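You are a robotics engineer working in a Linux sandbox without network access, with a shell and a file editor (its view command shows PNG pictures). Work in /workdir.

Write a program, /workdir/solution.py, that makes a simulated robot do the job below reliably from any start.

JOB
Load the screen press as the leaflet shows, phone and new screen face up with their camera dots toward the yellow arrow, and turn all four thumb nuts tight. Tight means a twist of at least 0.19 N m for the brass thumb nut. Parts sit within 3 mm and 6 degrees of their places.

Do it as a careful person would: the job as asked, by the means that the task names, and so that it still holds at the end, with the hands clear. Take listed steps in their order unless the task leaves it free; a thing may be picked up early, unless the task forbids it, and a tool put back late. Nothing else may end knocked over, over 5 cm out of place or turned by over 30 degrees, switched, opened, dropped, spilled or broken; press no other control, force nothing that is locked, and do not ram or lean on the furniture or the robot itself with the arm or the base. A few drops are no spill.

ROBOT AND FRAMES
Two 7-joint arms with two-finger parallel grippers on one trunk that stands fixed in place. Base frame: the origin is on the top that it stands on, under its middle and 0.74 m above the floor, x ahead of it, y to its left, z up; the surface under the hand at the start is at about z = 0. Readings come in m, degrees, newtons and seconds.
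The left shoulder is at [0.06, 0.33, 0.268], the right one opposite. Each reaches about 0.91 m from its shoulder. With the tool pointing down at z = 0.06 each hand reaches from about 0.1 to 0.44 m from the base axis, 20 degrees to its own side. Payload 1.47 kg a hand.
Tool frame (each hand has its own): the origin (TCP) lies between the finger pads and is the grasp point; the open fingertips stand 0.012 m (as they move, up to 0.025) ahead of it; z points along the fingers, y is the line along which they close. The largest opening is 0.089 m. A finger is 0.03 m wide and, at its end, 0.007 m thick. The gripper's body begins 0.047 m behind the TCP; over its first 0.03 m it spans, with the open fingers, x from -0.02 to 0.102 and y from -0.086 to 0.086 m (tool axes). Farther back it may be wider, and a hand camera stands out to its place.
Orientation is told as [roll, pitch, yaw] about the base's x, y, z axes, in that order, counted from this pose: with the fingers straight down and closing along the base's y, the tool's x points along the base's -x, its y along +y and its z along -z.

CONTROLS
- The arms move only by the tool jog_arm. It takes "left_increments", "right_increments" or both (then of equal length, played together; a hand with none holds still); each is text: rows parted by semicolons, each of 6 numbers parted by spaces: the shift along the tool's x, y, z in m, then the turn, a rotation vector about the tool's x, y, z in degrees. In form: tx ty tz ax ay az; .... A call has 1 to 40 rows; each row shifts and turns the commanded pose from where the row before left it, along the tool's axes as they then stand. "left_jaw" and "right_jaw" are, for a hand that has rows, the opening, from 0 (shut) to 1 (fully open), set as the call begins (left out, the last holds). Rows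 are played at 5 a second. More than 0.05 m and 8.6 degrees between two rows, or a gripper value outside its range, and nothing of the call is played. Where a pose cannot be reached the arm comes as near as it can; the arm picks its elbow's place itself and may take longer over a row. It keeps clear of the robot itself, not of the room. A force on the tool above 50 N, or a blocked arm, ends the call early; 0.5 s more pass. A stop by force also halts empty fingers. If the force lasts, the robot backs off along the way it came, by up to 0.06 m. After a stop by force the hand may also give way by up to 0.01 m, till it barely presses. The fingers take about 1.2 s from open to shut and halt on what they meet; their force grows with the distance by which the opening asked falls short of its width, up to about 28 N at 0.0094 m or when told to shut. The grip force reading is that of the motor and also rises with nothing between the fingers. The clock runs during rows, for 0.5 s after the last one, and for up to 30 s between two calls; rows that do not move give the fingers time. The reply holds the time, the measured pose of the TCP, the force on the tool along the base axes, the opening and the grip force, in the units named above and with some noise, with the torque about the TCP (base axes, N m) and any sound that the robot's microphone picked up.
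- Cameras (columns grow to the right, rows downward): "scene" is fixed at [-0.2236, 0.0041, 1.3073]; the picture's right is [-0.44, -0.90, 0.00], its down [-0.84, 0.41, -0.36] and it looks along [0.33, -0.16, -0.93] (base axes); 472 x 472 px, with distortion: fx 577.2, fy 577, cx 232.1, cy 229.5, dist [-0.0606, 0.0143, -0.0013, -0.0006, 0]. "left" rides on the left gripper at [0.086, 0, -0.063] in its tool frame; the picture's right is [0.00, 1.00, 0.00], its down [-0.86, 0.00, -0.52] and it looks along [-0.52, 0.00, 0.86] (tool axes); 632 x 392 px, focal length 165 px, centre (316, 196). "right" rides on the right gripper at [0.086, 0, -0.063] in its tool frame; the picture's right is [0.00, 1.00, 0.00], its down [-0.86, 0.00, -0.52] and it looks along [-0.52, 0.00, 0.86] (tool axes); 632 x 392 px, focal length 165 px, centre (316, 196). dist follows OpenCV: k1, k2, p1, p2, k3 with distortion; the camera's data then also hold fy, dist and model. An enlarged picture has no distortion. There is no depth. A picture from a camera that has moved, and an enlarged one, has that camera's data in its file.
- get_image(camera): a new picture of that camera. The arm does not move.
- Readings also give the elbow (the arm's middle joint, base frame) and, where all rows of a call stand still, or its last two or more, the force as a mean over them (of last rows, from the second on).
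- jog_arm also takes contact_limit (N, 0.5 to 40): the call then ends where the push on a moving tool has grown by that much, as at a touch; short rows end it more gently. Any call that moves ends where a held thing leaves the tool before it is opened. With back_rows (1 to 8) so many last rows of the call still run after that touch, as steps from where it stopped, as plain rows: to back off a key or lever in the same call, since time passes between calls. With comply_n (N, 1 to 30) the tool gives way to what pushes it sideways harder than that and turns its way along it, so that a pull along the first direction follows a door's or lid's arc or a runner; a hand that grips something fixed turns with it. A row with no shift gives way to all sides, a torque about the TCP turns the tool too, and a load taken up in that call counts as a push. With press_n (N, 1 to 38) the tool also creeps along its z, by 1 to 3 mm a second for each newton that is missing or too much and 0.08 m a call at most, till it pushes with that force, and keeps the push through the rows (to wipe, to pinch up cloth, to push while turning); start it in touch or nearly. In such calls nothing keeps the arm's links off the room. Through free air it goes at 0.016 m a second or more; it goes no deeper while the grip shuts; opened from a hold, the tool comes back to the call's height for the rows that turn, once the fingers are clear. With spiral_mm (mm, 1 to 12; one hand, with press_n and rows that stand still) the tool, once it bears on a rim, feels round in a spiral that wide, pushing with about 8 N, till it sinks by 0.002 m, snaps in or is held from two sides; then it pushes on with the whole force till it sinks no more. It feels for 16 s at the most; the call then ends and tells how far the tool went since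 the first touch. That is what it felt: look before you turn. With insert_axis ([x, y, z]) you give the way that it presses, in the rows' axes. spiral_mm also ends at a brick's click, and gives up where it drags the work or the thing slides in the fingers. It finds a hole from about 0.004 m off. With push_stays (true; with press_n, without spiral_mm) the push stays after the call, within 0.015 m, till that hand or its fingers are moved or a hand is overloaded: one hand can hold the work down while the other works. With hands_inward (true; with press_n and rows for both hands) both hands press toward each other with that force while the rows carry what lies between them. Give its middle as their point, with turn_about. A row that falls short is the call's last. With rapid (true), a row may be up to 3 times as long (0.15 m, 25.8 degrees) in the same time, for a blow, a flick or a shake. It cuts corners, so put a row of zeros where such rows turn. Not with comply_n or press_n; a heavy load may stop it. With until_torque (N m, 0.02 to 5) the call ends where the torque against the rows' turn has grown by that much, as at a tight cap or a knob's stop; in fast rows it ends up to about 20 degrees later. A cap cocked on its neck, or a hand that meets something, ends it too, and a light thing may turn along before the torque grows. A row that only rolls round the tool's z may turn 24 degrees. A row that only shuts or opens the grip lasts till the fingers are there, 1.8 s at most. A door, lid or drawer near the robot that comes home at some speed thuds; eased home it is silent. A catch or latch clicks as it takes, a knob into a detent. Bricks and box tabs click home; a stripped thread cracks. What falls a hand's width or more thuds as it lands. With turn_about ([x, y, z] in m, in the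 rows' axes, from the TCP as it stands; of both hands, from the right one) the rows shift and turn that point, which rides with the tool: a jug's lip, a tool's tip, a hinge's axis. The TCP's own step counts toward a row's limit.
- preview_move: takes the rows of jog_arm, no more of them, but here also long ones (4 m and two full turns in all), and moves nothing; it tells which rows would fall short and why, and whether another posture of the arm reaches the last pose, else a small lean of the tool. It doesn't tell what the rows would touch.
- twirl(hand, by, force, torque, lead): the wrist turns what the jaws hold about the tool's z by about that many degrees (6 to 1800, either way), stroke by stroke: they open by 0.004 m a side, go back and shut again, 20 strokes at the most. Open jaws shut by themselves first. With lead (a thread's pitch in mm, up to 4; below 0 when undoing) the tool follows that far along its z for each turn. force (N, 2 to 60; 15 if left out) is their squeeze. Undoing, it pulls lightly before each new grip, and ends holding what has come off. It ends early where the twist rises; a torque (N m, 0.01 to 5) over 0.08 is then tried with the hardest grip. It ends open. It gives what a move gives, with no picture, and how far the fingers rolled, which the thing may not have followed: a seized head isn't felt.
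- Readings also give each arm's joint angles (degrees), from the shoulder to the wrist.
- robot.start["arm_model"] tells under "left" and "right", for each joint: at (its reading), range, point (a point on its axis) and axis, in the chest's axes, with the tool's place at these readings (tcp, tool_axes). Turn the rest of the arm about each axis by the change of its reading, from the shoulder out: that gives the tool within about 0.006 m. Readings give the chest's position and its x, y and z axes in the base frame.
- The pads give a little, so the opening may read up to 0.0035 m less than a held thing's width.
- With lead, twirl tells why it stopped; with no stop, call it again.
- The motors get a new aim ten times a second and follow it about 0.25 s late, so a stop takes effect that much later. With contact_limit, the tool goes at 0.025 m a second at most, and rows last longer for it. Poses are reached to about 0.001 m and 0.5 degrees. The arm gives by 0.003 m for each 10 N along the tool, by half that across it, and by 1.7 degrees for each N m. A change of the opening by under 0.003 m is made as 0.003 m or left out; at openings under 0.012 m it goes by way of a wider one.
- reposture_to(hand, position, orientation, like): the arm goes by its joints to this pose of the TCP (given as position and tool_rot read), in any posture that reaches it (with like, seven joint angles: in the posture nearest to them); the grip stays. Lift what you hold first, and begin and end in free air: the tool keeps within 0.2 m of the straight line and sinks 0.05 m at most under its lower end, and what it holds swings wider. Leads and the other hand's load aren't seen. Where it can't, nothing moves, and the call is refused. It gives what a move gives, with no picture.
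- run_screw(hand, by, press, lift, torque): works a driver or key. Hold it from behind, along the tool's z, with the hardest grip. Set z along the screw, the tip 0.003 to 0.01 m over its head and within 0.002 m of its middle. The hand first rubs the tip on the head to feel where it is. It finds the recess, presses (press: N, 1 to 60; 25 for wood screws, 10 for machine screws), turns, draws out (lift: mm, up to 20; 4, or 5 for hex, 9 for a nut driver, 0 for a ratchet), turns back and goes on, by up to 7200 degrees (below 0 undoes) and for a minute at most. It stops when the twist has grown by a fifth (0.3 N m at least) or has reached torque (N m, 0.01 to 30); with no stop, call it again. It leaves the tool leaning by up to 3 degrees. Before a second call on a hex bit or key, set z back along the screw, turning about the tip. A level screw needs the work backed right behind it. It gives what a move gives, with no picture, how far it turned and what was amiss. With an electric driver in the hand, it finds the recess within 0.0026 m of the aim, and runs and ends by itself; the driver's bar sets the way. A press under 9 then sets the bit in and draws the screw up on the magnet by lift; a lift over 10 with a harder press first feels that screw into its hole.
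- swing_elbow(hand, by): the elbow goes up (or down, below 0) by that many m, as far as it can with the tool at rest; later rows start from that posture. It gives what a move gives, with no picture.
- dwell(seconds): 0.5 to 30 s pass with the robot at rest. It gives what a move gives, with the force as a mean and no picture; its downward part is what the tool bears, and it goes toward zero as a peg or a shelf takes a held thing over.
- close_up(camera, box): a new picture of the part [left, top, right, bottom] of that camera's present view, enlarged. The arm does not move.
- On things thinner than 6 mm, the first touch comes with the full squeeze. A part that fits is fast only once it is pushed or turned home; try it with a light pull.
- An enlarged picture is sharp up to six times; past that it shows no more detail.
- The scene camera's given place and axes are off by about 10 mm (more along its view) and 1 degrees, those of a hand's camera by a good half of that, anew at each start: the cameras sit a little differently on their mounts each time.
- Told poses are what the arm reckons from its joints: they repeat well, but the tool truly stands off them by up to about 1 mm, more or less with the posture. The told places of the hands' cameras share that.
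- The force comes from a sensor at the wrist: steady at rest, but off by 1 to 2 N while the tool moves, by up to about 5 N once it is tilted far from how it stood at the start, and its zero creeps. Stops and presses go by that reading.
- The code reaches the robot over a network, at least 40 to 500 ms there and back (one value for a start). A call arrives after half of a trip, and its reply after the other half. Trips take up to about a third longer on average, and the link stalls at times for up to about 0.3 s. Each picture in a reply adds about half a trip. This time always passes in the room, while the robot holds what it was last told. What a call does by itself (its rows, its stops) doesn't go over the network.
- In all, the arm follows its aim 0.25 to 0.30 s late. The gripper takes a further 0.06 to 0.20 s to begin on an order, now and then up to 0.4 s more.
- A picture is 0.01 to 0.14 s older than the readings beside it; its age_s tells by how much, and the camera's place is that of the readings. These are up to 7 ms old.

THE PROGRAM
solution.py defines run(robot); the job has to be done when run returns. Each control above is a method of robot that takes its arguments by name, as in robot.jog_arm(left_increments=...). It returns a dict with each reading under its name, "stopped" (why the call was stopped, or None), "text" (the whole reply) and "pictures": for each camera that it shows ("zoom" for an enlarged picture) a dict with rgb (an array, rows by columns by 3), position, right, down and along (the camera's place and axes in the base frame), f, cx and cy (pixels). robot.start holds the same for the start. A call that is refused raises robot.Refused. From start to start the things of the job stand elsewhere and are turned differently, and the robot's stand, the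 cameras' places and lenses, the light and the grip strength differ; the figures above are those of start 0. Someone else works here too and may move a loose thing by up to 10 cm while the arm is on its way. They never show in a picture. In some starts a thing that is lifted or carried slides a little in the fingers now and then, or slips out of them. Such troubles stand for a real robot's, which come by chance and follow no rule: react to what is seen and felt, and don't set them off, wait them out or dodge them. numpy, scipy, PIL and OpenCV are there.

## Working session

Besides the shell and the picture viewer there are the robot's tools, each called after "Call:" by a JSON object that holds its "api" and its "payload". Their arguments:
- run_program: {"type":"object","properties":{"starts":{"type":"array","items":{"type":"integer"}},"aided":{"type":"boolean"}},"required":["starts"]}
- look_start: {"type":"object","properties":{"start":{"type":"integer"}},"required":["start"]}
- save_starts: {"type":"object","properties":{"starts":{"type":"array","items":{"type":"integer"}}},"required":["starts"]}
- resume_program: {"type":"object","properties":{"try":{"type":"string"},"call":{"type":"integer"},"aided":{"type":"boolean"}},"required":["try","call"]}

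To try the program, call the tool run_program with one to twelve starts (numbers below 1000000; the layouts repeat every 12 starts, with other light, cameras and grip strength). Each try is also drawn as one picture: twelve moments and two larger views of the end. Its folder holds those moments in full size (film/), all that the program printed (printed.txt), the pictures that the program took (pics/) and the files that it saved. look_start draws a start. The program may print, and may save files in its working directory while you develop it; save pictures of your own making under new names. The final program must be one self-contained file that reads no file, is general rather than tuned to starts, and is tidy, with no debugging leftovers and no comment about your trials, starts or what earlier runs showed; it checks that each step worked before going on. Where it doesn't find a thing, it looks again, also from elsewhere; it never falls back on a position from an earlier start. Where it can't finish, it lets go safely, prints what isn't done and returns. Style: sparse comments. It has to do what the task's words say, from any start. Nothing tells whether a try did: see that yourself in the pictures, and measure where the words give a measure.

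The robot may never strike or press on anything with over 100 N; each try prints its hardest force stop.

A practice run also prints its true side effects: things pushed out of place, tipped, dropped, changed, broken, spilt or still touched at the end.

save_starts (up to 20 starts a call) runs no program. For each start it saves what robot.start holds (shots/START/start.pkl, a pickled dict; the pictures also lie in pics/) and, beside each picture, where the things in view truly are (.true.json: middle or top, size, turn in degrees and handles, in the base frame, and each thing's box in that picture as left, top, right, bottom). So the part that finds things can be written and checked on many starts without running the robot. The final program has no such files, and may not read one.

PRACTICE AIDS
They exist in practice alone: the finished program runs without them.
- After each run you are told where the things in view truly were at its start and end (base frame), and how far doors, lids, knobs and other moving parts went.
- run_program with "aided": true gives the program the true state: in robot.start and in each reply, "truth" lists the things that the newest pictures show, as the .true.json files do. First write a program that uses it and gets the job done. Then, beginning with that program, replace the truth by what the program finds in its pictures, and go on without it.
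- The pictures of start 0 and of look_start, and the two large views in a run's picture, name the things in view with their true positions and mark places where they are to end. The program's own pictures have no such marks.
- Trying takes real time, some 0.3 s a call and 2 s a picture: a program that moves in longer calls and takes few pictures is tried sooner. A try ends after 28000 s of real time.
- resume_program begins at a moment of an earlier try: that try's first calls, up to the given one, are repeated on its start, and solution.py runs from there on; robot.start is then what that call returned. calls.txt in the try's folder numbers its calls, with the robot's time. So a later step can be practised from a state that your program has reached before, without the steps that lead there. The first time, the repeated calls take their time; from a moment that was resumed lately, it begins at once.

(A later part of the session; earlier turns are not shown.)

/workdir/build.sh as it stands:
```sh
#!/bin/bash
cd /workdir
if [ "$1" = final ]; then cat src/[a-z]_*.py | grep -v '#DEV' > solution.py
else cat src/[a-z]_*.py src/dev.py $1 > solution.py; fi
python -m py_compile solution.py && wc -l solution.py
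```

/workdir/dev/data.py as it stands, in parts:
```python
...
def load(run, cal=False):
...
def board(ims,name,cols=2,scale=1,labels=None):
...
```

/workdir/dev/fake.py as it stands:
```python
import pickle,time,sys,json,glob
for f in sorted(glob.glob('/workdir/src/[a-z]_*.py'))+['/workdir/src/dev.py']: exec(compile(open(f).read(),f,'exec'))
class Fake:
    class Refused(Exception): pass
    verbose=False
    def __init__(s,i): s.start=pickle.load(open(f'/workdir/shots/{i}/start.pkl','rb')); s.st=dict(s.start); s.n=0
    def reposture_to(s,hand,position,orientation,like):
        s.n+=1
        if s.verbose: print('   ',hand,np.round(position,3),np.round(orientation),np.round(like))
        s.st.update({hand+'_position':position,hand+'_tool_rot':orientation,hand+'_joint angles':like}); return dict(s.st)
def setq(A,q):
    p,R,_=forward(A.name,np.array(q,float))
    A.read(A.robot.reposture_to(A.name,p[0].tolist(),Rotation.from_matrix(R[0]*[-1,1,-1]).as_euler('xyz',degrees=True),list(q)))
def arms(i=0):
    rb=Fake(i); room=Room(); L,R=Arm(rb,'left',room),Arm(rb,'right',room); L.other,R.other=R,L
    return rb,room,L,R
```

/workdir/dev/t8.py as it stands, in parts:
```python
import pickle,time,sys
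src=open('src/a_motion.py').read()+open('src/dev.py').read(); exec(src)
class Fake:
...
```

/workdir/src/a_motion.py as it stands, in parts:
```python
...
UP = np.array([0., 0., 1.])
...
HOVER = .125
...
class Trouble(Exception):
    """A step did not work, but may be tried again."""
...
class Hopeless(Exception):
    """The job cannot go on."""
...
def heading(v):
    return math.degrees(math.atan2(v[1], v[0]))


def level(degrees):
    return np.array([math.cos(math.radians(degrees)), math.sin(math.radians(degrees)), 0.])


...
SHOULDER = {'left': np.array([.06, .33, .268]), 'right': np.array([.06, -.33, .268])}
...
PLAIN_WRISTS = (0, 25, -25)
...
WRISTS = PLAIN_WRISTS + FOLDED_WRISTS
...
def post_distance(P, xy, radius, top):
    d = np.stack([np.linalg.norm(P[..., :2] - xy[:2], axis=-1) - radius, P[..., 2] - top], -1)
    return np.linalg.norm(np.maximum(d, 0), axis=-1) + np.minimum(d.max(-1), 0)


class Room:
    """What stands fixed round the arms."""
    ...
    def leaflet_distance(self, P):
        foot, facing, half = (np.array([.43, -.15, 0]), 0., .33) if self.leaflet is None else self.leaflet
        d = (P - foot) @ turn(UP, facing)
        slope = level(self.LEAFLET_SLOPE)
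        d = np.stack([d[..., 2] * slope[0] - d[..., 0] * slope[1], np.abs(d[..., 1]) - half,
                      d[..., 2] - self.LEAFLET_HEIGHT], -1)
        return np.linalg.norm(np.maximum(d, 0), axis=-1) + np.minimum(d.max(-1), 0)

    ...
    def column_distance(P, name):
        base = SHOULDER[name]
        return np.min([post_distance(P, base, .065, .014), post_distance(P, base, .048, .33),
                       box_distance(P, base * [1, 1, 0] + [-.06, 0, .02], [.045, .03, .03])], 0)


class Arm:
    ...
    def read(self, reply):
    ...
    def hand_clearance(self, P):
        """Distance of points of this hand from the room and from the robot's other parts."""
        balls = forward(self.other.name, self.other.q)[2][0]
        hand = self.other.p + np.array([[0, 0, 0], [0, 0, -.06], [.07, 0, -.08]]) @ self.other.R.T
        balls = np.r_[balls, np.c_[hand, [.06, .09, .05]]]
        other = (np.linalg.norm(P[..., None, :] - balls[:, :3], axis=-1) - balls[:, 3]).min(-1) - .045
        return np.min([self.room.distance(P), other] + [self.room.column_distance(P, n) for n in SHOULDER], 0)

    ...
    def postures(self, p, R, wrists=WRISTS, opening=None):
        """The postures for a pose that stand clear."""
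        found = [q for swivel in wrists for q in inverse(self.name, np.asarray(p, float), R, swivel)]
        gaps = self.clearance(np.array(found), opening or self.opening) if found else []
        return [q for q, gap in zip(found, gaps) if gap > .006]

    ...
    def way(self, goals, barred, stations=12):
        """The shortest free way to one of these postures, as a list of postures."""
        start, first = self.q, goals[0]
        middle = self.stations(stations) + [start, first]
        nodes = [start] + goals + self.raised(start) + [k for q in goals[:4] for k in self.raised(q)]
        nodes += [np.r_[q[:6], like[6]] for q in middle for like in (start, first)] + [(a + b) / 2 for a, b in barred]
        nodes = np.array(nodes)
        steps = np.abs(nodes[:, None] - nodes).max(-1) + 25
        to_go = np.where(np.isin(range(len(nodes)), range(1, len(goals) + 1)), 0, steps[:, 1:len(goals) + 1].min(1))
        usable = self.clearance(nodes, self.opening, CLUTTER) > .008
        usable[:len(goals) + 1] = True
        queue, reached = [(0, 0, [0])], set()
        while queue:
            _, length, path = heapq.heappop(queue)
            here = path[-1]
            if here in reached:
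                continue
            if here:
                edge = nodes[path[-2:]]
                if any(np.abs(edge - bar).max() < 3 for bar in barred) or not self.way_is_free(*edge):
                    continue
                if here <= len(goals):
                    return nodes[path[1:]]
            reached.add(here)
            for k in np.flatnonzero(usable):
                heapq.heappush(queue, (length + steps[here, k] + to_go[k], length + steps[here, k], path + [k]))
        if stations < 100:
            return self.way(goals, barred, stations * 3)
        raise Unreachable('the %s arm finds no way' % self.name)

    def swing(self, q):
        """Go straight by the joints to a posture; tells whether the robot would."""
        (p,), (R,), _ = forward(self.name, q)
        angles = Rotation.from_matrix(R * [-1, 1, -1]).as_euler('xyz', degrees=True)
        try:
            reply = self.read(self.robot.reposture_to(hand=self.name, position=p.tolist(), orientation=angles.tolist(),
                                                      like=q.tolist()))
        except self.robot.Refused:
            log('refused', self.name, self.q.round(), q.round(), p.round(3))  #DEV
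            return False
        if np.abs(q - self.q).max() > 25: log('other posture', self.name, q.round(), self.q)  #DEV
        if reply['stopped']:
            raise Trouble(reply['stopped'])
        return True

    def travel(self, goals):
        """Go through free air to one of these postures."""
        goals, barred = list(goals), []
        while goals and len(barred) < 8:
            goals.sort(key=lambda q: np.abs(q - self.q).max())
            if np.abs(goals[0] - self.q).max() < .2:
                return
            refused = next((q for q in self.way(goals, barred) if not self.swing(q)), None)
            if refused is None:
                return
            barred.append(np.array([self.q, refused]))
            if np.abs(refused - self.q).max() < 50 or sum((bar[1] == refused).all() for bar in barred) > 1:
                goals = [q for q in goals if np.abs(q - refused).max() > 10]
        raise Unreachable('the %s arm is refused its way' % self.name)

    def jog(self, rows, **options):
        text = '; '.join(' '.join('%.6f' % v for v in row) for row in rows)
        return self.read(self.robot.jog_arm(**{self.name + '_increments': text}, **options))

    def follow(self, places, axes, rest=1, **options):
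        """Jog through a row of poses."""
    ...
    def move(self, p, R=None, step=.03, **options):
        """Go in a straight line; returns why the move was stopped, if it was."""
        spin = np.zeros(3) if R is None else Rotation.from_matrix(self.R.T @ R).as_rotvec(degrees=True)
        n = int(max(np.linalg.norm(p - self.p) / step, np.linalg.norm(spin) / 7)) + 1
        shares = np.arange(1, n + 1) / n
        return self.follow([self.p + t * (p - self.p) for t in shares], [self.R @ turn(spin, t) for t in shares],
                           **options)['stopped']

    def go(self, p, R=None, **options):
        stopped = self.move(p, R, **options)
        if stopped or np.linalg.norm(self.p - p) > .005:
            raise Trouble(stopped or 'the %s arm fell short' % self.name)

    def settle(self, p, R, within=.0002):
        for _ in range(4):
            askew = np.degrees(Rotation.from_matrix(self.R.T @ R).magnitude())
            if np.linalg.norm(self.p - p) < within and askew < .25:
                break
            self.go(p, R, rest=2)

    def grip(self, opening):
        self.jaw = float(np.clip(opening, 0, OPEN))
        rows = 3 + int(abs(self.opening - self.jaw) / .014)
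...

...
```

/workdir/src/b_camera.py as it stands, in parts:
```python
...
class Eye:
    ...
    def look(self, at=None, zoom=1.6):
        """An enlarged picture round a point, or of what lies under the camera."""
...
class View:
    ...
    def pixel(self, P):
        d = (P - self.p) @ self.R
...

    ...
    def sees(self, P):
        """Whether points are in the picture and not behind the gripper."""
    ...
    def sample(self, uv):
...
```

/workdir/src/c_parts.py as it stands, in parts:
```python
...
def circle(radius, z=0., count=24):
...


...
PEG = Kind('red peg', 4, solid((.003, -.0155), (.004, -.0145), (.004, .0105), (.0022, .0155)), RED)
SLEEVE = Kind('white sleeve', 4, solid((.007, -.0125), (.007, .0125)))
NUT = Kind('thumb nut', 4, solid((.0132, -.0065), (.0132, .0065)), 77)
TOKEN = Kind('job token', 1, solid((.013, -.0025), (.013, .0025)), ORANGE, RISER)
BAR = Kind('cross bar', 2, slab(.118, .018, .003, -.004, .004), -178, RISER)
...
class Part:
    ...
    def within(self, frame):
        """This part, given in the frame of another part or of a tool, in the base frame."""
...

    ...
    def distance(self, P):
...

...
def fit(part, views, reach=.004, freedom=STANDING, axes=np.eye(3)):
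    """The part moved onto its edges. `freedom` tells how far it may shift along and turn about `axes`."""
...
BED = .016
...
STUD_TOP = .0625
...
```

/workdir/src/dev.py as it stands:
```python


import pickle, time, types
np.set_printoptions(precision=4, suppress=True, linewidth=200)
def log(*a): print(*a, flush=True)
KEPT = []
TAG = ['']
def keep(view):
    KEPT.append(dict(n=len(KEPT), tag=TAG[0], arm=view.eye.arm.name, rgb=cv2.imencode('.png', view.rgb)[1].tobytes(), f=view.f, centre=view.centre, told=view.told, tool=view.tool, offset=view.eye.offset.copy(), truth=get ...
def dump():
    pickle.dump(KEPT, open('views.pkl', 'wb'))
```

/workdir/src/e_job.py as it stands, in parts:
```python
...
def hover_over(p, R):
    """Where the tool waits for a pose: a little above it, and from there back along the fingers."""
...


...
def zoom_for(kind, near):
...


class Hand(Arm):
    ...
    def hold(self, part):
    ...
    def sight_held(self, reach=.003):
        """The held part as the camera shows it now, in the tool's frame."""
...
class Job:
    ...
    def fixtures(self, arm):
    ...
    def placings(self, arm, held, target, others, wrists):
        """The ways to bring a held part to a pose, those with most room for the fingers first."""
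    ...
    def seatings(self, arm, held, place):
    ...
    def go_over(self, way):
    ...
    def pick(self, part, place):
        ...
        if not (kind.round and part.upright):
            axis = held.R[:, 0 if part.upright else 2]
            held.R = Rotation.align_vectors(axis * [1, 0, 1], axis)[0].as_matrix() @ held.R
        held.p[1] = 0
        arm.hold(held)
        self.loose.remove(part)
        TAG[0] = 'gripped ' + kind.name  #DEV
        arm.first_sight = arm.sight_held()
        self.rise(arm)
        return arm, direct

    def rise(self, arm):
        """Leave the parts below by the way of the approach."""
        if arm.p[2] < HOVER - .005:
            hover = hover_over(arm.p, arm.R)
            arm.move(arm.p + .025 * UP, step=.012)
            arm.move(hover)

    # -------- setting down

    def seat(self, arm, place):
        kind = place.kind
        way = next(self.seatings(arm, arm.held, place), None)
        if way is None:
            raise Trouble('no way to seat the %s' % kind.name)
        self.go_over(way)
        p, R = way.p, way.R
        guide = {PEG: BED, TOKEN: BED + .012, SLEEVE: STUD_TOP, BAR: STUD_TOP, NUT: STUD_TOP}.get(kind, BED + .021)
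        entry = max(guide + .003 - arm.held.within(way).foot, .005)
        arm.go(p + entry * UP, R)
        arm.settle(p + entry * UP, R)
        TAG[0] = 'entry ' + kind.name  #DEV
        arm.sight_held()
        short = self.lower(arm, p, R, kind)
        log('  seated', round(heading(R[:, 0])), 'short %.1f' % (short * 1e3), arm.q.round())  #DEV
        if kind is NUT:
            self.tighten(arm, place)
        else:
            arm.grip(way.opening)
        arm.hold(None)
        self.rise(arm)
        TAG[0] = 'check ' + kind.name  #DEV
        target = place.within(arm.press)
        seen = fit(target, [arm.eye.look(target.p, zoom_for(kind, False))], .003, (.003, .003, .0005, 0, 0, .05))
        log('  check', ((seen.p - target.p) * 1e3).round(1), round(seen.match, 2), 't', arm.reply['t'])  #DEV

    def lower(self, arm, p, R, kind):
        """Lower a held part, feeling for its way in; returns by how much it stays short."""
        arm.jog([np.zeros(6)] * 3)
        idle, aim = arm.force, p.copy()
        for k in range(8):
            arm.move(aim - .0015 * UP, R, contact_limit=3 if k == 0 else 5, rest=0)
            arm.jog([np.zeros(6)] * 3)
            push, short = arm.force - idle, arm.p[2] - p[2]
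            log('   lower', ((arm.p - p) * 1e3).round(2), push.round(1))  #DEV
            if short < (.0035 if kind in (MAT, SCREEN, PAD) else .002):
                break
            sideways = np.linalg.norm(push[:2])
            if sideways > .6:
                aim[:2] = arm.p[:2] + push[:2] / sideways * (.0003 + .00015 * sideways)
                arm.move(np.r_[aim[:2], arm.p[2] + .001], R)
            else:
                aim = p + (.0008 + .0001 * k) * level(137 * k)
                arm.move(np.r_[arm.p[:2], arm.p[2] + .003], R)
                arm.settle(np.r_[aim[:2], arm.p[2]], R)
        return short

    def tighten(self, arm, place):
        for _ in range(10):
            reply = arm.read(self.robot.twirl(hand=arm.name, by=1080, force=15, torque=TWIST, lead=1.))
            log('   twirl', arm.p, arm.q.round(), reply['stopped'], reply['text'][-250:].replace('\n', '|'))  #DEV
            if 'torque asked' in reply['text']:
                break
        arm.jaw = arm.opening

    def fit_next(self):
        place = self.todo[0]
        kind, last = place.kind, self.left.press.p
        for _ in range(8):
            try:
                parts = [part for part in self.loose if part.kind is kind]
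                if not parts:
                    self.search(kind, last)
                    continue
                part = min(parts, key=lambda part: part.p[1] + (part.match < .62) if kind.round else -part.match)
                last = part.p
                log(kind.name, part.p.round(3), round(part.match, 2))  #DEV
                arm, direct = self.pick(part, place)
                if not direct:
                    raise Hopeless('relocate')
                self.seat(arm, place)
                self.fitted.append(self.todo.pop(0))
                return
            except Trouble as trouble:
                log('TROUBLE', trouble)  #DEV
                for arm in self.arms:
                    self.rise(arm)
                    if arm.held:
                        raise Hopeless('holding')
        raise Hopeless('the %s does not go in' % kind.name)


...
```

```bash
cd /workdir; python - <<'E'
s=open('src/a_motion.py').read()
s=s.replace("""        except self.robot.Refused:
            log('refused', self.name, self.q.round(), q.round(), p.round(3))  #DEV
""","""        except self.robot.Refused:
            log('refused', self.name, self.q.round(), q.round(), p.round(3), str(sys.exception())[:REFUSAL])  #DEV
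""")
open('src/a_motion.py','w').write(s)
s=open('src/dev.py').read()
s=s.replace("import pickle, time, types","import pickle, time, types, sys\nREFUSAL = 90")
open('src/dev.py','w').write(s)
E
cat > /tmp/m.py <<'E'
REFUSAL=600
def run(robot):
    room=Room(); A=Arm(robot,'right',room); A.jaw=.053; A.other=Arm(robot,'left',room)
    R=A.R.copy(); p0=A.p.copy()
    A.move(p0+[0,0,.008],R); A.move(p0+[.035,0,.008],R); A.move(np.array([.23,-.284,.125]),R)
    for q in ([ 67, -20,   1, 141,  -0,  58,  67],[ 36, -30,   8, 148,  94,   9, -46],[ 34, -38,  -2, 155,  93,  12, -59],[ 53, -28, -16, 152, 124, -20, -88],[ 34, -38,  -2, 155,  93,  12, -59]):
        print(A.swing(np.array(q,float)), A.p, A.R[:,2])
E
./build.sh /tmp/m.py
```

```text
1296 solution.py
```

Call:
{"api": "resume_program", "payload": {"try": "016_start27", "call": 309}}

```text
start 27: the program ran to its end; ended at 447 s after 8 calls; force stops 0; side effects: pr screen is still touched; picture: runs/023_start27/film.png
truly, at the start (base frame, m): blue bed mat middle [0.149, -0.043, 0.015], turned -99.0 degrees; purple phone body middle [0.164, 0.046, 0.017], turned -99.0 degrees; new glass screen middle [0.185, -0.286, 0.014], turned -90.0 degrees; yellow cushion pad middle [0.185, -0.376, 0.015], turned -90.0 degrees; silver pressure plate middle [0.186, -0.466, 0.017], turned -90.0 degrees; red stop peg middle [0.397, -0.095, 0.016], turned -47.0 degrees; white spacer sleeve middle [0.436, 0.146, 0.012], turned 135.0 degrees; red stop peg middle [0.401, -0.257, 0.016], turned 118.0 degrees; white spacer sleeve middle [0.271, -0.058, 0.012], turned -147.0 degrees; red stop peg middle [0.415, 0.008, 0.016], turned -9.0 degrees; white spacer sleeve middle [0.314, 0.219, 0.012], turned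 121.0 degrees; red stop peg middle [0.402, 0.06, 0.016], turned -92.0 degrees; white spacer sleeve middle [0.4, -0.148, 0.012], turned -17.0 degrees; green cross bar middle [0.296, -0.334, 0.017], turned -86.0 degrees; green cross bar middle [0.337, -0.331, 0.017], turned -86.0 degrees; orange job token middle [0.343, 0.159, 0.016], turned -80.0 degrees
truly, at the end (base frame, m): blue bed mat middle [0.231, -0.171, 0.018], turned 90.0 degrees; purple phone body middle [0.232, -0.172, 0.023], turned -90.0 degrees; new glass screen middle [0.427, -0.197, 0.201], turned -91.0 degrees; yellow cushion pad middle [0.185, -0.376, 0.015], turned -90.0 degrees; silver pressure plate middle [0.186, -0.466, 0.017], turned -90.0 degrees; white spacer sleeve middle [0.436, 0.146, 0.012], turned 135.0 degrees; white spacer sleeve middle [0.271, -0.058, 0.012], turned -147.0 degrees; red stop peg middle [0.258, -0.138, 0.022], turned -84.0 degrees; white spacer sleeve middle [0.314, 0.219, 0.012], turned 121.0 degrees; red stop peg middle [0.298, -0.154, 0.022], turned 163.0 degrees; white spacer sleeve middle [0.4, -0.148, 0.012], turned -17.0 degrees; green cross bar middle [0.296, -0.334, 0.017], turned -86.0 degrees; green cross bar middle [0.337, -0.331, 0.017], turned -86.0 degrees; orange job token middle [0.343, 0.159, 0.016], turned -80.0 degrees; brass thumb nut middle [0.353, -0.447, 0.012], turned 54.0 degrees; brass thumb nut middle [0.486, -0.497, 0.007], turned 157.0 degrees
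refused right [  66.  -26.  -37.  155.  159.  -48. -134.] [ 67. -20.   1. 141.   0.  58.  67.] [0.197 0.006 0.206] it found no way there; nothing moved
False [ 0.2304 -0.2842  0.1256] [ 0.0018 -0.0052 -1.    ]
refused right [  66.  -26.  -37.  155.  159.  -48. -134.] [ 36. -30.   8. 148.  94.   9. -46.] [ 0.42  -0.038  0.334] it found no way there; nothing moved
False [ 0.2304 -0.2842  0.1256] [ 0.0018 -0.0052 -1.    ]
refused right [  66.  -26.  -37.  155.  159.  -48. -134.] [ 34. -38.  -2. 155.  93.  12. -59.] [ 0.436 -0.12   0.326] it found no way there; nothing moved
False [ 0.2304 -0.2842  0.1256] [ 0.0018 -0.0052 -1.    ]
True [ 0.4154 -0.202   0.2145] [ 0.6363  0.2662 -0.7241]
refused right [ 55. -29. -17. 153. 121. -21. -85.] [ 34. -38.  -2. 155.  93.  12. -59.] [ 0.436 -0.12   0.326] it found no way there; nothing moved
False [ 0.4154 -0.202   0.2145] [ 0.6363  0.2662 -0.7241]
```

```bash
cd /workdir; awk '{print $1,$2,$4}' runs/016_start27/calls.txt | sed -n '50,85p' | tr '\n' ';'; cat > /tmp/m.py <<'E'
REFUSAL=600
def run(robot):
    room=Room(); A=Arm(robot,'right',room); A.other=Arm(robot,'left',room)
    print(A.q,A.opening,robot.start['right_grasp_force'])
    for q in ([66,-26,-37,155,159,-48,-134],[ 67, -20,   1, 141,  -0,  58,  67],[66,-26,-37,155,159,-48,-134],[ 53, -28, -16, 152, 124, -20, -88],[ 34, -38,  -2, 155,  93,  12, -59],[ 53, -28, -16, 152, 124, -20, -88],[ 46, -31, -11, 153, 113, -9, -78],[ 40, -35, -6, 154, 103, 2, -68],[ 34, -38,  -2, 155,  93,  12, -59],[ 67, -20,   1, 141,  -0,  58,  67]):
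        print(A.swing(np.array(q,float)), A.p, A.R[:,2],A.opening)
E
./build.sh /tmp/m.py
```

```text
50 91.7 reposture_to;51 91.9 close_up;52 93.7 reposture_to;53 93.9 preview_move;54 95.2 jog_arm;55 95.4 close_up;56 97.6 jog_arm;57 98.9 jog_arm;58 100.2 jog_arm;59 101.6 jog_arm;60 102.9 jog_arm;61 105.1 jog_arm;62 105.3 close_up;63 107.0 jog_arm;64 108.5 jog_arm;65 111.1 reposture_to;66 111.3 preview_move;67 112.8 jog_arm;68 114.1 jog_arm;69 114.3 close_up;70 115.8 jog_arm;71 117.0 jog_arm;72 118.4 jog_arm;73 119.5 jog_arm;74 120.9 jog_arm;75 122.2 jog_arm;76 123.5 jog_arm;77 124.9 jog_arm;78 126.2 jog_arm;79 127.5 jog_arm;80 128.7 jog_arm;81 130.0 jog_arm;82 131.3 jog_arm;83 132.7 jog_arm;84 134.0 jog_arm;85 135.2 jog_arm;1295 solution.py
```

Call:
{"api": "resume_program", "payload": {"try": "016_start27", "call": 65}}

```text
start 27: the program ran to its end; ended at 127 s after 10 calls; force stops 0; side effects: pr peg1 is still touched; picture: runs/024_start27/film.png
truly, at the start (base frame, m): blue bed mat middle [0.149, -0.043, 0.015], turned -99.0 degrees; purple phone body middle [0.164, 0.046, 0.017], turned -99.0 degrees; new glass screen middle [0.185, -0.286, 0.014], turned -90.0 degrees; yellow cushion pad middle [0.185, -0.376, 0.015], turned -90.0 degrees; silver pressure plate middle [0.186, -0.466, 0.017], turned -90.0 degrees; red stop peg middle [0.397, -0.095, 0.016], turned -47.0 degrees; white spacer sleeve middle [0.436, 0.146, 0.012], turned 135.0 degrees; red stop peg middle [0.401, -0.257, 0.016], turned 118.0 degrees; white spacer sleeve middle [0.271, -0.058, 0.012], turned -147.0 degrees; red stop peg middle [0.415, 0.008, 0.016], turned -9.0 degrees; white spacer sleeve middle [0.314, 0.219, 0.012], turned 121.0 degrees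; red stop peg middle [0.402, 0.06, 0.016], turned -92.0 degrees; white spacer sleeve middle [0.4, -0.148, 0.012], turned -17.0 degrees; green cross bar middle [0.296, -0.334, 0.017], turned -86.0 degrees; green cross bar middle [0.337, -0.331, 0.017], turned -86.0 degrees; orange job token middle [0.343, 0.159, 0.016], turned -80.0 degrees
truly, at the end (base frame, m): blue bed mat middle [0.149, -0.043, 0.015], turned -99.0 degrees; purple phone body middle [0.164, 0.046, 0.017], turned -99.0 degrees; new glass screen middle [0.185, -0.286, 0.014], turned -90.0 degrees; yellow cushion pad middle [0.185, -0.376, 0.015], turned -90.0 degrees; silver pressure plate middle [0.186, -0.466, 0.017], turned -90.0 degrees; red stop peg middle [0.397, -0.095, 0.016], turned -47.0 degrees; white spacer sleeve middle [0.436, 0.146, 0.012], turned 135.0 degrees; red stop peg middle [0.197, 0.006, 0.182], turned -121.0 degrees; white spacer sleeve middle [0.271, -0.058, 0.012], turned -147.0 degrees; white spacer sleeve middle [0.314, 0.219, 0.012], turned 121.0 degrees; white spacer sleeve middle [0.4, -0.148, 0.012], turned -17.0 degrees; green cross bar middle [0.296, -0.334, 0.017], turned -86.0 degrees; green cross bar middle [0.337, -0.331, 0.017], turned -86.0 degrees; orange job token middle [0.343, 0.159, 0.016], turned -80.0 degrees; brass thumb nut middle [0.353, -0.447, 0.012], turned 54.0 degrees; brass thumb nut middle [0.486, -0.497, 0.007], turned 157.0 degrees
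[100.6 -25.1 -35.2 155.6 160.3 -46.9  62.4] 0.0082 28.0
True [ 0.2309 -0.2817  0.1282] [ 0.0052  0.0018 -1.    ] 0.0082
refused right [  68.  -27.  -38.  155.  158.  -48. -133.] [ 67. -20.   1. 141.   0.  58.  67.] [0.197 0.006 0.206] it found no way there; nothing moved
False [ 0.2309 -0.2817  0.1282] [ 0.0052  0.0018 -1.    ] 0.0082
True [ 0.2309 -0.2817  0.1282] [ 0.0052  0.0018 -1.    ] 0.0082
True [ 0.4161 -0.2025  0.2144] [ 0.6356  0.2654 -0.725 ] 0.0082
refused right [ 54. -28. -17. 152. 122. -20. -86.] [ 34. -38.  -2. 155.  93.  12. -59.] [ 0.436 -0.12   0.326] it found no way there; nothing moved
False [ 0.4161 -0.2025  0.2144] [ 0.6356  0.2654 -0.725 ] 0.0082
True [ 0.4161 -0.2026  0.2145] [ 0.6355  0.2638 -0.7256] 0.0082
True [ 0.4427 -0.1763  0.2563] [ 0.6927  0.4075 -0.5951] 0.0082
True [ 0.4447 -0.1427  0.3002] [ 0.6834  0.5521 -0.4776] 0.0082
True [ 0.4359 -0.1198  0.3264] [ 0.6227  0.6534 -0.4306] 0.0082
True [0.1966 0.0056 0.2056] [ 0.0086  0.0123 -0.9999] 0.0082
```

```bash
cd /workdir; python - <<'E'
s=open('src/a_motion.py').read()
s=s.replace('''    def travel(self, goals):''','''    def swing_by_halves(self, q):
        """The robot takes some ways only in short stretches."""
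        middle = (self.q + q) / 2
        return self.swing(q) or np.abs(q - self.q).max() > 16 and self.swing_by_halves(middle) and self.swing_by_halves(q)

    def travel(self, goals):''')
s=s.replace('''            refused = next((q for q in self.way(goals, barred) if not self.swing(q)), None)
            if refused is None:
                return
            barred.append(np.array([self.q, refused]))
            if np.abs(refused - self.q).max() < 50 or sum((bar[1] == refused).all() for bar in barred) > 1:
''','''            for refused in self.way(goals, barred):
                before = self.q
                if not self.swing_by_halves(refused):
                    break
            else:
                return
            barred += [np.array([before, refused]), np.array([self.q, refused])]
            if np.abs(refused - self.q).max() < 50 or sum((bar[1] == refused).all() for bar in barred) > 2:
''').replace("len(barred) < 8","len(barred) < 10")
s=s.replace(''' for like in (start, first)] + [(a + b) / 2 for a, b in barred]''',''' for like in (start, first)]''')
s=s.replace('''        return np.min([post_distance(P, base, .065, .014), post_distance(P, base, .048, .33),
''','''        guard = np.maximum(np.minimum(post_distance(P, base, .08, .1), post_distance(P, base, .069, .13)), .033 - P[..., 2])
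        return np.min([post_distance(P, base, .065, .014), post_distance(P, base, .048, .33), guard,
''')
open('src/a_motion.py','w').write(s)
E
cat > /tmp/m.py <<'E'

def run(robot):
    room=Room(); A=Arm(robot,'right',room); A.jaw=.053; A.other=Arm(robot,'left',room)
    R=A.R.copy(); p0=A.p.copy()
    A.move(p0+[0,0,.008],R); A.move(p0+[.035,0,.008],R); A.move(np.array([.23,-.284,.125]),R)
    A.travel(A.postures(np.array([.2,0,.2]),R,PLAIN_WRISTS)); print(A.q)
    for y,z in ((-.0,.25),(-.0,.2),(-.0,.16),(0,.125),(0,.10),(0,.075),(0,.055),(-.05,.125),(-.05,.075)):
        A.move(np.array([.19,A.p[1],z]),R); A.move(np.array([.19,y,z]),R); A.jog([np.zeros(6)]*3); f,t=A.force,A.torque
        s=A.move(np.array([.10,y,z]),R,contact_limit=2,rest=0); tx=A.reply['text']; A.jog([np.zeros(6)]*3)
        print(y,z,'far end x %.4f z %.4f'%(A.p[0]-.062,A.p[2]-.0185),(A.force-f).round(1),(A.torque-t).round(2),str(s)[:60] if s else tx[:100].split('\n')[0])
        A.move(A.p+[.02,0,0],R)
E
./build.sh /tmp/m.py
```

```text
1309 solution.py
```

Call:
{"api": "resume_program", "payload": {"try": "016_start27", "call": 309}}

```text
start 27: the program ran to its end; ended at 550 s after 64 calls; force stops 0; side effects: pr screen is still touched; picture: runs/025_start27/film.png
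truly, at the start (base frame, m): blue bed mat middle [0.149, -0.043, 0.015], turned -99.0 degrees; purple phone body middle [0.164, 0.046, 0.017], turned -99.0 degrees; new glass screen middle [0.185, -0.286, 0.014], turned -90.0 degrees; yellow cushion pad middle [0.185, -0.376, 0.015], turned -90.0 degrees; silver pressure plate middle [0.186, -0.466, 0.017], turned -90.0 degrees; red stop peg middle [0.397, -0.095, 0.016], turned -47.0 degrees; white spacer sleeve middle [0.436, 0.146, 0.012], turned 135.0 degrees; red stop peg middle [0.401, -0.257, 0.016], turned 118.0 degrees; white spacer sleeve middle [0.271, -0.058, 0.012], turned -147.0 degrees; red stop peg middle [0.415, 0.008, 0.016], turned -9.0 degrees; white spacer sleeve middle [0.314, 0.219, 0.012], turned 121.0 degrees; red stop peg middle [0.402, 0.06, 0.016], turned -92.0 degrees; white spacer sleeve middle [0.4, -0.148, 0.012], turned -17.0 degrees; green cross bar middle [0.296, -0.334, 0.017], turned -86.0 degrees; green cross bar middle [0.337, -0.331, 0.017], turned -86.0 degrees; orange job token middle [0.343, 0.159, 0.016], turned -80.0 degrees
truly, at the end (base frame, m): blue bed mat middle [0.231, -0.171, 0.018], turned 90.0 degrees; purple phone body middle [0.232, -0.172, 0.023], turned -90.0 degrees; new glass screen middle [0.121, -0.05, 0.057], turned -90.0 degrees; yellow cushion pad middle [0.185, -0.376, 0.015], turned -90.0 degrees; silver pressure plate middle [0.186, -0.466, 0.017], turned -90.0 degrees; red stop peg middle [0.206, -0.205, 0.022], turned 57.0 degrees; white spacer sleeve middle [0.436, 0.146, 0.012], turned 135.0 degrees; red stop peg middle [0.165, -0.19, 0.022], turned 80.0 degrees; white spacer sleeve middle [0.271, -0.058, 0.012], turned -147.0 degrees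; white spacer sleeve middle [0.314, 0.219, 0.012], turned 121.0 degrees; white spacer sleeve middle [0.4, -0.148, 0.012], turned -17.0 degrees; green cross bar middle [0.296, -0.334, 0.017], turned -86.0 degrees; green cross bar middle [0.337, -0.331, 0.017], turned -86.0 degrees; orange job token middle [0.343, 0.159, 0.016], turned -80.0 degrees; brass thumb nut middle [0.353, -0.447, 0.012], turned 54.0 degrees; brass thumb nut middle [0.486, -0.497, 0.007], turned 157.0 degrees
refused right [  66.  -26.  -37.  155.  159.  -48. -134.] [  7. -34.  53. 140.  29.  65.  42.] [ 0.2 -0.   0.2] it found no way there; nothing moved
refused right [  66.  -26.  -37.  155.  159.  -48. -134.] [ 36. -30.   8. 148.  94.   9. -46.] [ 0.418 -0.034  0.338] it found no way there; nothing moved
refused right [ 53. -28. -16. 152. 124. -20. -88.] [ 36. -30.   8. 148.  94.   9. -46.] [ 0.418 -0.034  0.338] it found no way there; nothing moved
[  8.1 -34.1  53.  140.1  28.9  65.1  42.5]
-0.0 0.25 far end x 0.0372 z 0.2317 [ 0.1  0.2 -0. ] [-0.05  0.01  0.  ] t: 460.5
-0.0 0.2 far end x 0.0388 z 0.1818 [ 0.   0.1 -0. ] [-0.06  0.03 -0.01] t: 471.4
-0.0 0.16 far end x 0.0378 z 0.1412 [ 0.3  0.1 -0.1] [ 0.03  0.05 -0.01] t: 482.2
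0 0.125 far end x 0.0382 z 0.1073 [ 0.2 -0.2 -0.2] [0.01 0.01 0.  ] t: 493.1
0 0.1 far end x 0.0381 z 0.0813 [-0.1  0.1 -0.2] [ 0.   -0.01  0.  ] t: 503.9
0 0.075 far end x 0.0384 z 0.0564 [0.3 0.2 0.1] [-0.02  0.05  0.  ] t: 514.7
0 0.055 far end x 0.0497 z 0.0366 [-0.3  0.2  0.3] [ 0.  -0.1  0. ] stopped in row 4 (right hand): the force on the tool changed
-0.05 0.125 far end x 0.0382 z 0.1069 [-0.   0.   0.1] [-0.01 -0.02  0.01] t: 536.6
-0.05 0.075 far end x 0.0387 z 0.0561 [ 0.1  0.1 -0. ] [-0.02  0.04  0.  ] t: 547.4
```

```bash
cd /workdir; cat > dev/t23.py <<'E'
exec(open('dev/data.py').read())
V,E=load(sys.argv[1],True)
S=[v for v in V if any(v.tag.startswith(t) for t in sys.argv[2].split(','))]
S=S[int(sys.argv[3]):int(sys.argv[4])]
board([(255*(v.rgb/255.)**.7) for v in S],'a',3,.666,[str(v.n)+' '+v.tag for v in S])
E
python dev/t23.py 016_start27 'near red,gripped red,entry red' 0 12
```

```text
(no output)
```

View /workdir/v/a.png

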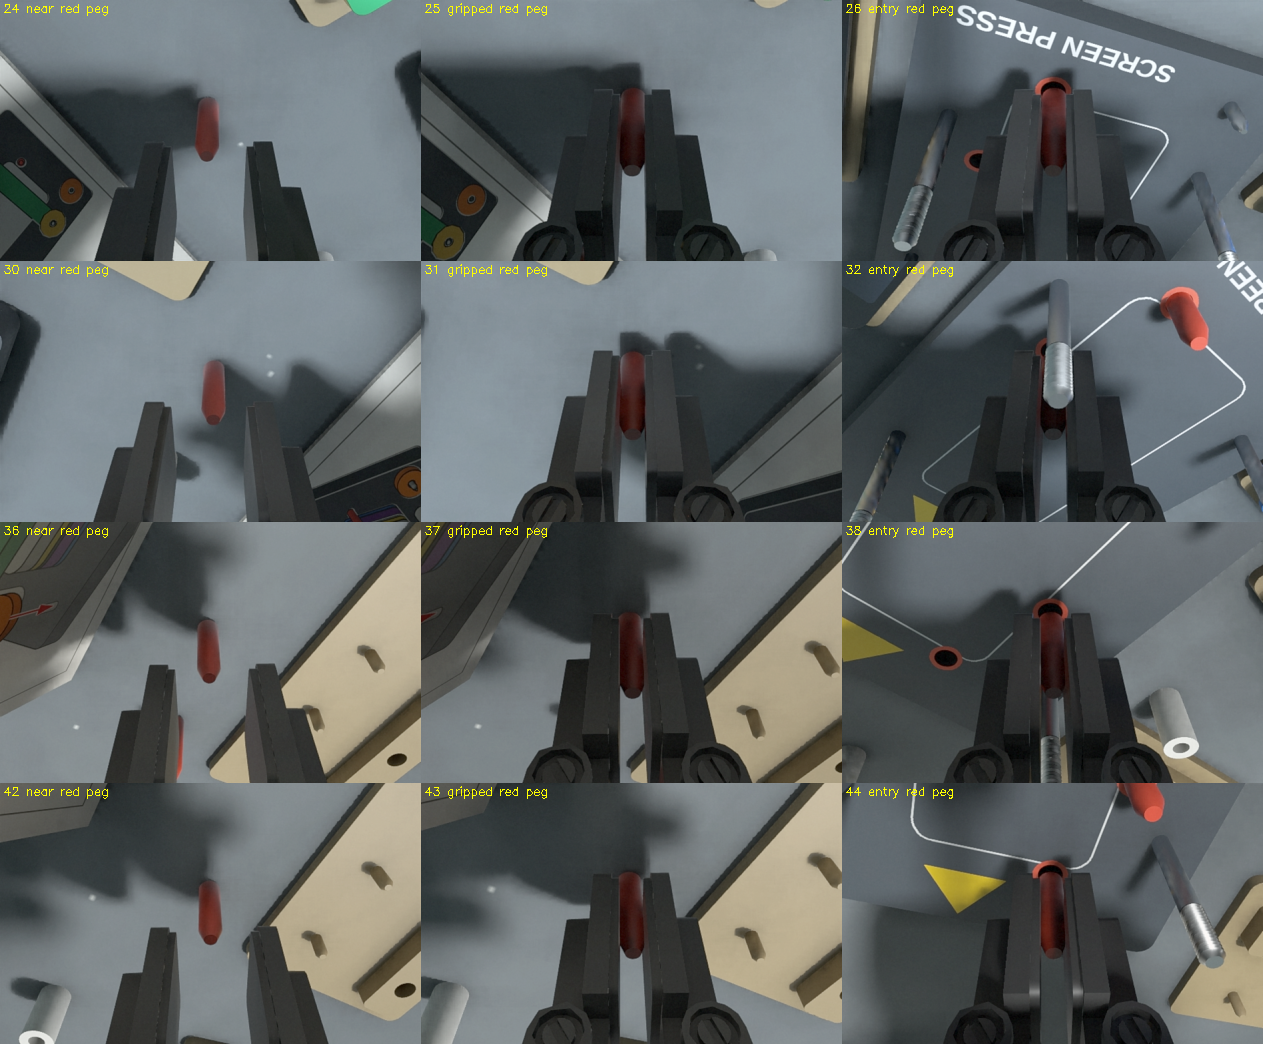

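```bash
cd /workdir; python - <<'E'
s=open('src/e_job.py').read()
a=s.index("    def rise(self, arm):"); b=s.index("    def lower(self")
s=s[:a]+'''    def rise(self, arm):
        """Leave the parts below by the way of the approach, first drawing a load away from what overhangs it."""
        if arm.p[2] > HOVER - .005:
            return
        p, R = arm.p + .007 * UP, arm.R
        if arm.held and not arm.held.kind.round:
            def room(shift):
                path = np.linspace(p + shift, hover_over(p + shift, R), 12)
                return min(arm.hand_clearance(path[:, None] + arm.load @ R.T).min(), .008)

            shift = max((d * level(heading(R[:, 0])) for d in (0, .01, -.01, .02, -.02, .03, -.03)), key=room)
            if shift.any():
                arm.move(p, R)
                arm.move(p + shift, R, contact_limit=5)
        p = arm.p
        arm.follow([p + .008 * UP, p + .025 * UP, *np.linspace(p + .025 * UP, hover_over(p, R), 4)[1:]], [R] * 5)

    # -------- setting down

    def free_spots(self, arm):
        """Patches of bare bench, those near the press first."""
        spots = np.array([[x, y, 0] for x in np.arange(.2, .42, .02) for y in np.arange(-.62, .2, .02)])
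        gaps = [part.distance(spots) for part in self.loose + [arm.press]] + [self.room.leaflet_distance(spots) - .01]
        gaps += [np.linalg.norm(spots - base * [1, 1, 0], axis=1) - .16 for base in SHOULDER.values()]
        for spot in sorted(spots[np.min(gaps, 0) > .04], key=lambda spot: np.linalg.norm(spot - arm.press.p)):
            patch = spot + np.r_[circle(.012), circle(.03)]
            tones = [view.sample(view.pixel(patch)) for view in self.overview if view.sees(patch).all()]
            if any(np.linalg.norm(some[:, 1:], axis=1).max() < .18 for some in tones):
                yield spot

    def set_aside(self, arm):
        """Stand the held part on the bare bench, to be gripped anew."""
        kind = arm.held.kind
        for spot in itertools.islice(self.free_spots(arm), 0, 60, 3):
            target = Part(kind, spot + kind.height / 2 * UP)
            for way in self.placings(arm, arm.held, target, self.loose + self.fixtures(arm), WRISTS):
                self.go_over(way)
                arm.go(way.p + .01 * UP, way.R)
                arm.move(way.p - .004 * UP, way.R, contact_limit=2)
                log('  aside', spot, ((arm.p - way.p) * 1e3).round(1))  #DEV
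                target.match = 1.
                self.loose.append(target)
                return self.release(arm, kind.width + .008)
        raise Trouble('there is no room to set the %s down' % kind.name)

    def release(self, arm, opening):
        arm.grip(opening)
        arm.hold(None)
        self.rise(arm)

    def seat(self, arm, place):
        kind = place.kind
        way = next(self.seatings(arm, arm.held, place), None)
        if way is None:
            raise Trouble('no way to seat the %s' % kind.name)
        self.go_over(way)
        TAG[0] = 'carried ' + kind.name  #DEV
        arm.sight_held()
        p, R = way.p, way.R
        guide = {PEG: BED, TOKEN: BED + .012, SLEEVE: STUD_TOP, BAR: STUD_TOP, NUT: STUD_TOP}.get(kind, BED + .021)
        entry = max(guide + .002 - arm.held.within(way).foot, .004)
        arm.go(p + (entry + .004) * UP, R)
        arm.settle(p + entry * UP, R)
        short = self.lower(arm, p, R, kind)
        log('  seated', round(heading(R[:, 0])), 'short %.1f' % (short * 1e3), arm.q.round())  #DEV
        if kind is NUT:
            self.tighten(arm, place)
        self.release(arm, way.opening)
        TAG[0] = 'check ' + kind.name  #DEV
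        target = place.within(arm.press)
        seen = fit(target, [arm.eye.look(target.p, zoom_for(kind, False))], .003, (.003, .003, .0005, 0, 0, .05))
        log('  check', ((seen.p - target.p) * 1e3).round(1), round(seen.match, 2), 't', arm.reply['t'])  #DEV

'''+s[b:]
s=s.replace('''                if not direct:
                    raise Hopeless('relocate')
''','''                if not direct:
                    self.set_aside(arm)
                    continue
''')
s=s.replace("reply['text'][-250:].replace('\\n', '|'))","[l for l in reply['text'].split('\\n') if not l.startswith(('left_', 'right_', 'chest', 't:'))], arm.torque)")
s=s.replace('''        self.rise(arm)
        return arm, direct
''','''        self.rise(arm)
        TAG[0] = 'lifted ' + kind.name  #DEV
        arm.sight_held()  #DEV
        return arm, direct
''')
open('src/e_job.py','w').write(s)
E
./build.sh
```

```text
1339 solution.py
```

Call:
{"api": "run_program", "payload": {"starts": [27,25]}}

```text
start 27: the program ran to its end; ended at 1106 s after 823 calls; force stops 0; side effects: none; picture: runs/026_start27/film.png
truly, at the start (base frame, m): blue bed mat middle [0.149, -0.043, 0.015], turned -99.0 degrees; purple phone body middle [0.164, 0.046, 0.017], turned -99.0 degrees; new glass screen middle [0.185, -0.286, 0.014], turned -90.0 degrees; yellow cushion pad middle [0.185, -0.376, 0.015], turned -90.0 degrees; silver pressure plate middle [0.186, -0.466, 0.017], turned -90.0 degrees; red stop peg middle [0.397, -0.095, 0.016], turned -47.0 degrees; white spacer sleeve middle [0.436, 0.146, 0.012], turned 135.0 degrees; red stop peg middle [0.401, -0.257, 0.016], turned 118.0 degrees; white spacer sleeve middle [0.271, -0.058, 0.012], turned -147.0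 degrees; red stop peg middle [0.415, 0.008, 0.016], turned -9.0 degrees; white spacer sleeve middle [0.314, 0.219, 0.012], turned 121.0 degrees; red stop peg middle [0.402, 0.06, 0.016], turned -92.0 degrees; white spacer sleeve middle [0.4, -0.148, 0.012], turned -17.0 degrees; green cross bar middle [0.296, -0.334, 0.017], turned -86.0 degrees; green cross bar middle [0.337, -0.331, 0.017], turned -86.0 degrees; orange job token middle [0.343, 0.159, 0.016], turned -80.0 degrees
truly, at the end (base frame, m): silver pressure plate middle [0.232, -0.172, 0.037], turned -90.0 degrees; red stop peg middle [0.206, -0.206, 0.022], turned 52.0 degrees; white spacer sleeve middle [0.187, -0.123, 0.028], turned -71.0 degrees; red stop peg middle [0.165, -0.19, 0.022], turned 73.0 degrees; white spacer sleeve middle [0.278, -0.221, 0.028], turned 122.0 degrees; white spacer sleeve middle [0.277, -0.123, 0.028], turned -125.0 degrees; white spacer sleeve middle [0.186, -0.221, 0.028], turned -158.0 degrees; green cross bar middle [0.187, -0.172, 0.045], turned -90.0 degrees; green cross bar middle [0.277, -0.171, 0.045], turned 90.0 degrees; orange job token middle [0.343, 0.159, 0.016], turned -80.0 degrees; brass thumb nut middle [0.353, -0.447, 0.012], turned 54.0 degrees; brass thumb nut middle [0.486, -0.497, 0.007], turned 157.0 degrees; brass thumb nut middle [0.296, -0.564, 0.007], turned 29.0 degrees; brass thumb nut middle [0.075, -0.514, 0.007], turned 111.0 degrees; clamp rest middle [0.321, -0.392, 0.007], turned -86.0 degrees; right layer rest middle [0.185, -0.375, 0.007], turned -90.0 degrees
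eld [-0.74  0.34 -0.56] [0.  1.1 0.1] 0.78 0.018
   held [-1.95  0.28  1.54] [-0. -1. -0.] 0.82 0.018
   held [-0.42 -0.89  0.61] [-0.  -0.2  0.1] 0.81 0.018
   lower [ 0.48 -0.04 20.8 ] [0.1 0.  0.4]
   lower [ 0.28 -0.34 20.9 ] [-0.3  0.3  0.7]
   lower [-0.52  0.76 20.9 ] [0.1 0.4 0.6]
   lower [ 0.08 -1.24  4.9 ] [0.2 0.  1. ]
   lower [ 0.48 -0.94  4.4 ] [-0.1  0.1 -0.1]
   lower [-0.02 -0.84  7.9 ] [ 0.3 -0.2 -0.3]
   lower [ 0.98 -0.94 -0.4 ] [-0.2  0.1  1.1]
  seated 90 short -0.4 [ 151.  -19. -104.  141.  149.  -38.  161.]
  check [ 0.5  0.3 -0.3] 0.7 t 1008.9
thumb nut [ 0.295 -0.563  0.011] 0.84
  seen right [ 0.2948 -0.5633  0.0074] [-0.2 -0.5 -3.7] 0.53 2
  near 15 0 True [-4.7 -1.4 -6. ] 0.62 [ 0.4  0.1 -0.6] 0.51 [  87.  -30. -119.  129.  139.  -42.  162.]
TROUBLE the thumb nut has moved
thumb nut [ 0.073 -0.514  0.006] 0.8
  seen right [ 0.0742 -0.5142  0.0071] [1.3 0.1 1. ] 0.63 2
  near 120 0 True [ 2.  -3.9 -4.7] 0.66 [-0.2 -0.1 -0.4] 0.58 [-10. -12. -66. 158. 157. -30.   5.]
TROUBLE the thumb nut has moved
thumb nut [ 0.074 -0.514  0.007] 0.63
  seen right [ 0.0745 -0.5142  0.0068] [ 0.3 -0.  -0.4] 0.56 2
  near -165 0 True [ 3.8  0.8 -4.1] 0.6 [-0.2  0.1 -0.1] 0.56 [ -8. -13. -67. 158. 155. -30. -68.]
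TROUBLE the thumb nut has moved
thumb nut [ 0.486 -0.497  0.006] 0.67
  seen right [ 0.4849 -0.4969  0.0068] [-1.1  0.2  0.7] 0.54 2
  near -90 0 True [ 0.8  5.1 -5.4] 0.57 [ 0.4 -0.  -0.4] 0.5 [-22.  15.   0. 132.  -0.  34.  68.]
TROUBLE the thumb nut has moved
thumb nut [ 0.347 -0.441  0.006] 0.63
  seen right [ 0.3529 -0.4465  0.0119] [ 6.1 -5.8  5.6] 0.59 2
  near -165 0 True [ 4.   0.4 -4.2] 0.63 [ 0.  -0.2 -0.4] 0.55 [ 105.  -30. -113.  133.  138.  -43.    8.]
TROUBLE the thumb nut has moved
thumb nut [ 0.295 -0.563  0.007] 0.53
  seen right [ 0.2956 -0.5638  0.0062] [ 0.8 -0.5 -1.2] 0.52 2
  near 120 0 True [ 2.2 -3.9 -4.6] 0.58 [-0.2  0.  -0.2] 0.55 [  86.  -32. -117.  130.  137.  -43.   59.]
TROUBLE the thumb nut has moved
thumb nut [ 0.296 -0.564  0.006] 0.52
  seen right [ 0.295  -0.5635  0.0067] [-0.6  0.3  0.5] 0.59 2
  near 45 0 True [-3.7 -3.3 -5.4] 0.63 [ 0.1  0.1 -0.4] 0.55 [  87.  -31. -119.  129.  138.  -43.  133.]
TROUBLE the thumb nut has moved
thumb nut [ 0.295 -0.564  0.007] 0.59
  seen right [ 0.2951 -0.5636  0.007 ] [ 0.1 -0.1  0.2] 0.57 2
  near 120 0 True [ 2.4 -4.1 -5.4] 0.59 [-0.2  0.2 -0.5] 0.54 [  87.  -31. -118.  129.  138.  -43.   58.]
TROUBLE the thumb nut has moved
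Not done: the thumb nut does not go in

start 25: the program ran to its end; ended at 25 s after 14 calls; force stops 0; side effects: none; picture: runs/026_start25/film.png
truly, at the start (base frame, m): blue bed mat middle [0.18, -0.038, 0.015], turned -77.0 degrees; purple phone body middle [0.16, 0.05, 0.017], turned -77.0 degrees; new glass screen middle [0.191, -0.292, 0.014], turned -89.0 degrees; yellow cushion pad middle [0.192, -0.382, 0.015], turned -89.0 degrees; silver pressure plate middle [0.193, -0.472, 0.017], turned -89.0 degrees; red stop peg middle [0.287, 0.178, 0.016], turned 96.0 degrees; white spacer sleeve middle [0.399, 0.088, 0.012], turned 40.0 degrees; red stop peg middle [0.367, -0.127, 0.016], turned -165.0 degrees; white spacer sleeve middle [0.231, 0.165, 0.012], turned 122.0 degrees; red stop peg middle [0.304, 0.118, 0.016], turned 75.0 degrees; white spacer sleeve middle [0.334, 0.153, 0.012], turned -42.0 degrees; red stop peg middle [0.409, -0.086, 0.016], turned 143.0 degrees; white spacer sleeve middle [0.387, -0.187, 0.012], turned -34.0 degrees; green cross bar middle [0.298, -0.343, 0.017], turned -91.0 degrees; green cross bar middle [0.34, -0.343, 0.017], turned -91.0 degrees; orange job token middle [0.146, 0.139, 0.016], turned -92.0 degrees
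truly, at the end (base frame, m): blue bed mat middle [0.18, -0.038, 0.015], turned -77.0 degrees; purple phone body middle [0.16, 0.05, 0.017], turned -77.0 degrees; new glass screen middle [0.191, -0.292, 0.014], turned -89.0 degrees; yellow cushion pad middle [0.192, -0.382, 0.015], turned -89.0 degrees; silver pressure plate middle [0.193, -0.472, 0.017], turned -89.0 degrees; red stop peg middle [0.287, 0.178, 0.016], turned 96.0 degrees; white spacer sleeve middle [0.399, 0.088, 0.012], turned 40.0 degrees; red stop peg middle [0.367, -0.127, 0.016], turned -165.0 degrees; white spacer sleeve middle [0.231, 0.165, 0.012], turned 122.0 degrees; red stop peg middle [0.304, 0.118, 0.016], turned 75.0 degrees; white spacer sleeve middle [0.334, 0.153, 0.012], turned -42.0 degrees; red stop peg middle [0.409, -0.086, 0.016], turned 143.0 degrees; white spacer sleeve middle [0.387, -0.187, 0.012], turned -34.0 degrees; green cross bar middle [0.298, -0.343, 0.017], turned -91.0 degrees; green cross bar middle [0.34, -0.343, 0.017], turned -91.0 degrees; orange job token middle [0.146, 0.139, 0.016], turned -92.0 degrees
Not done: the views of the press disagree
```

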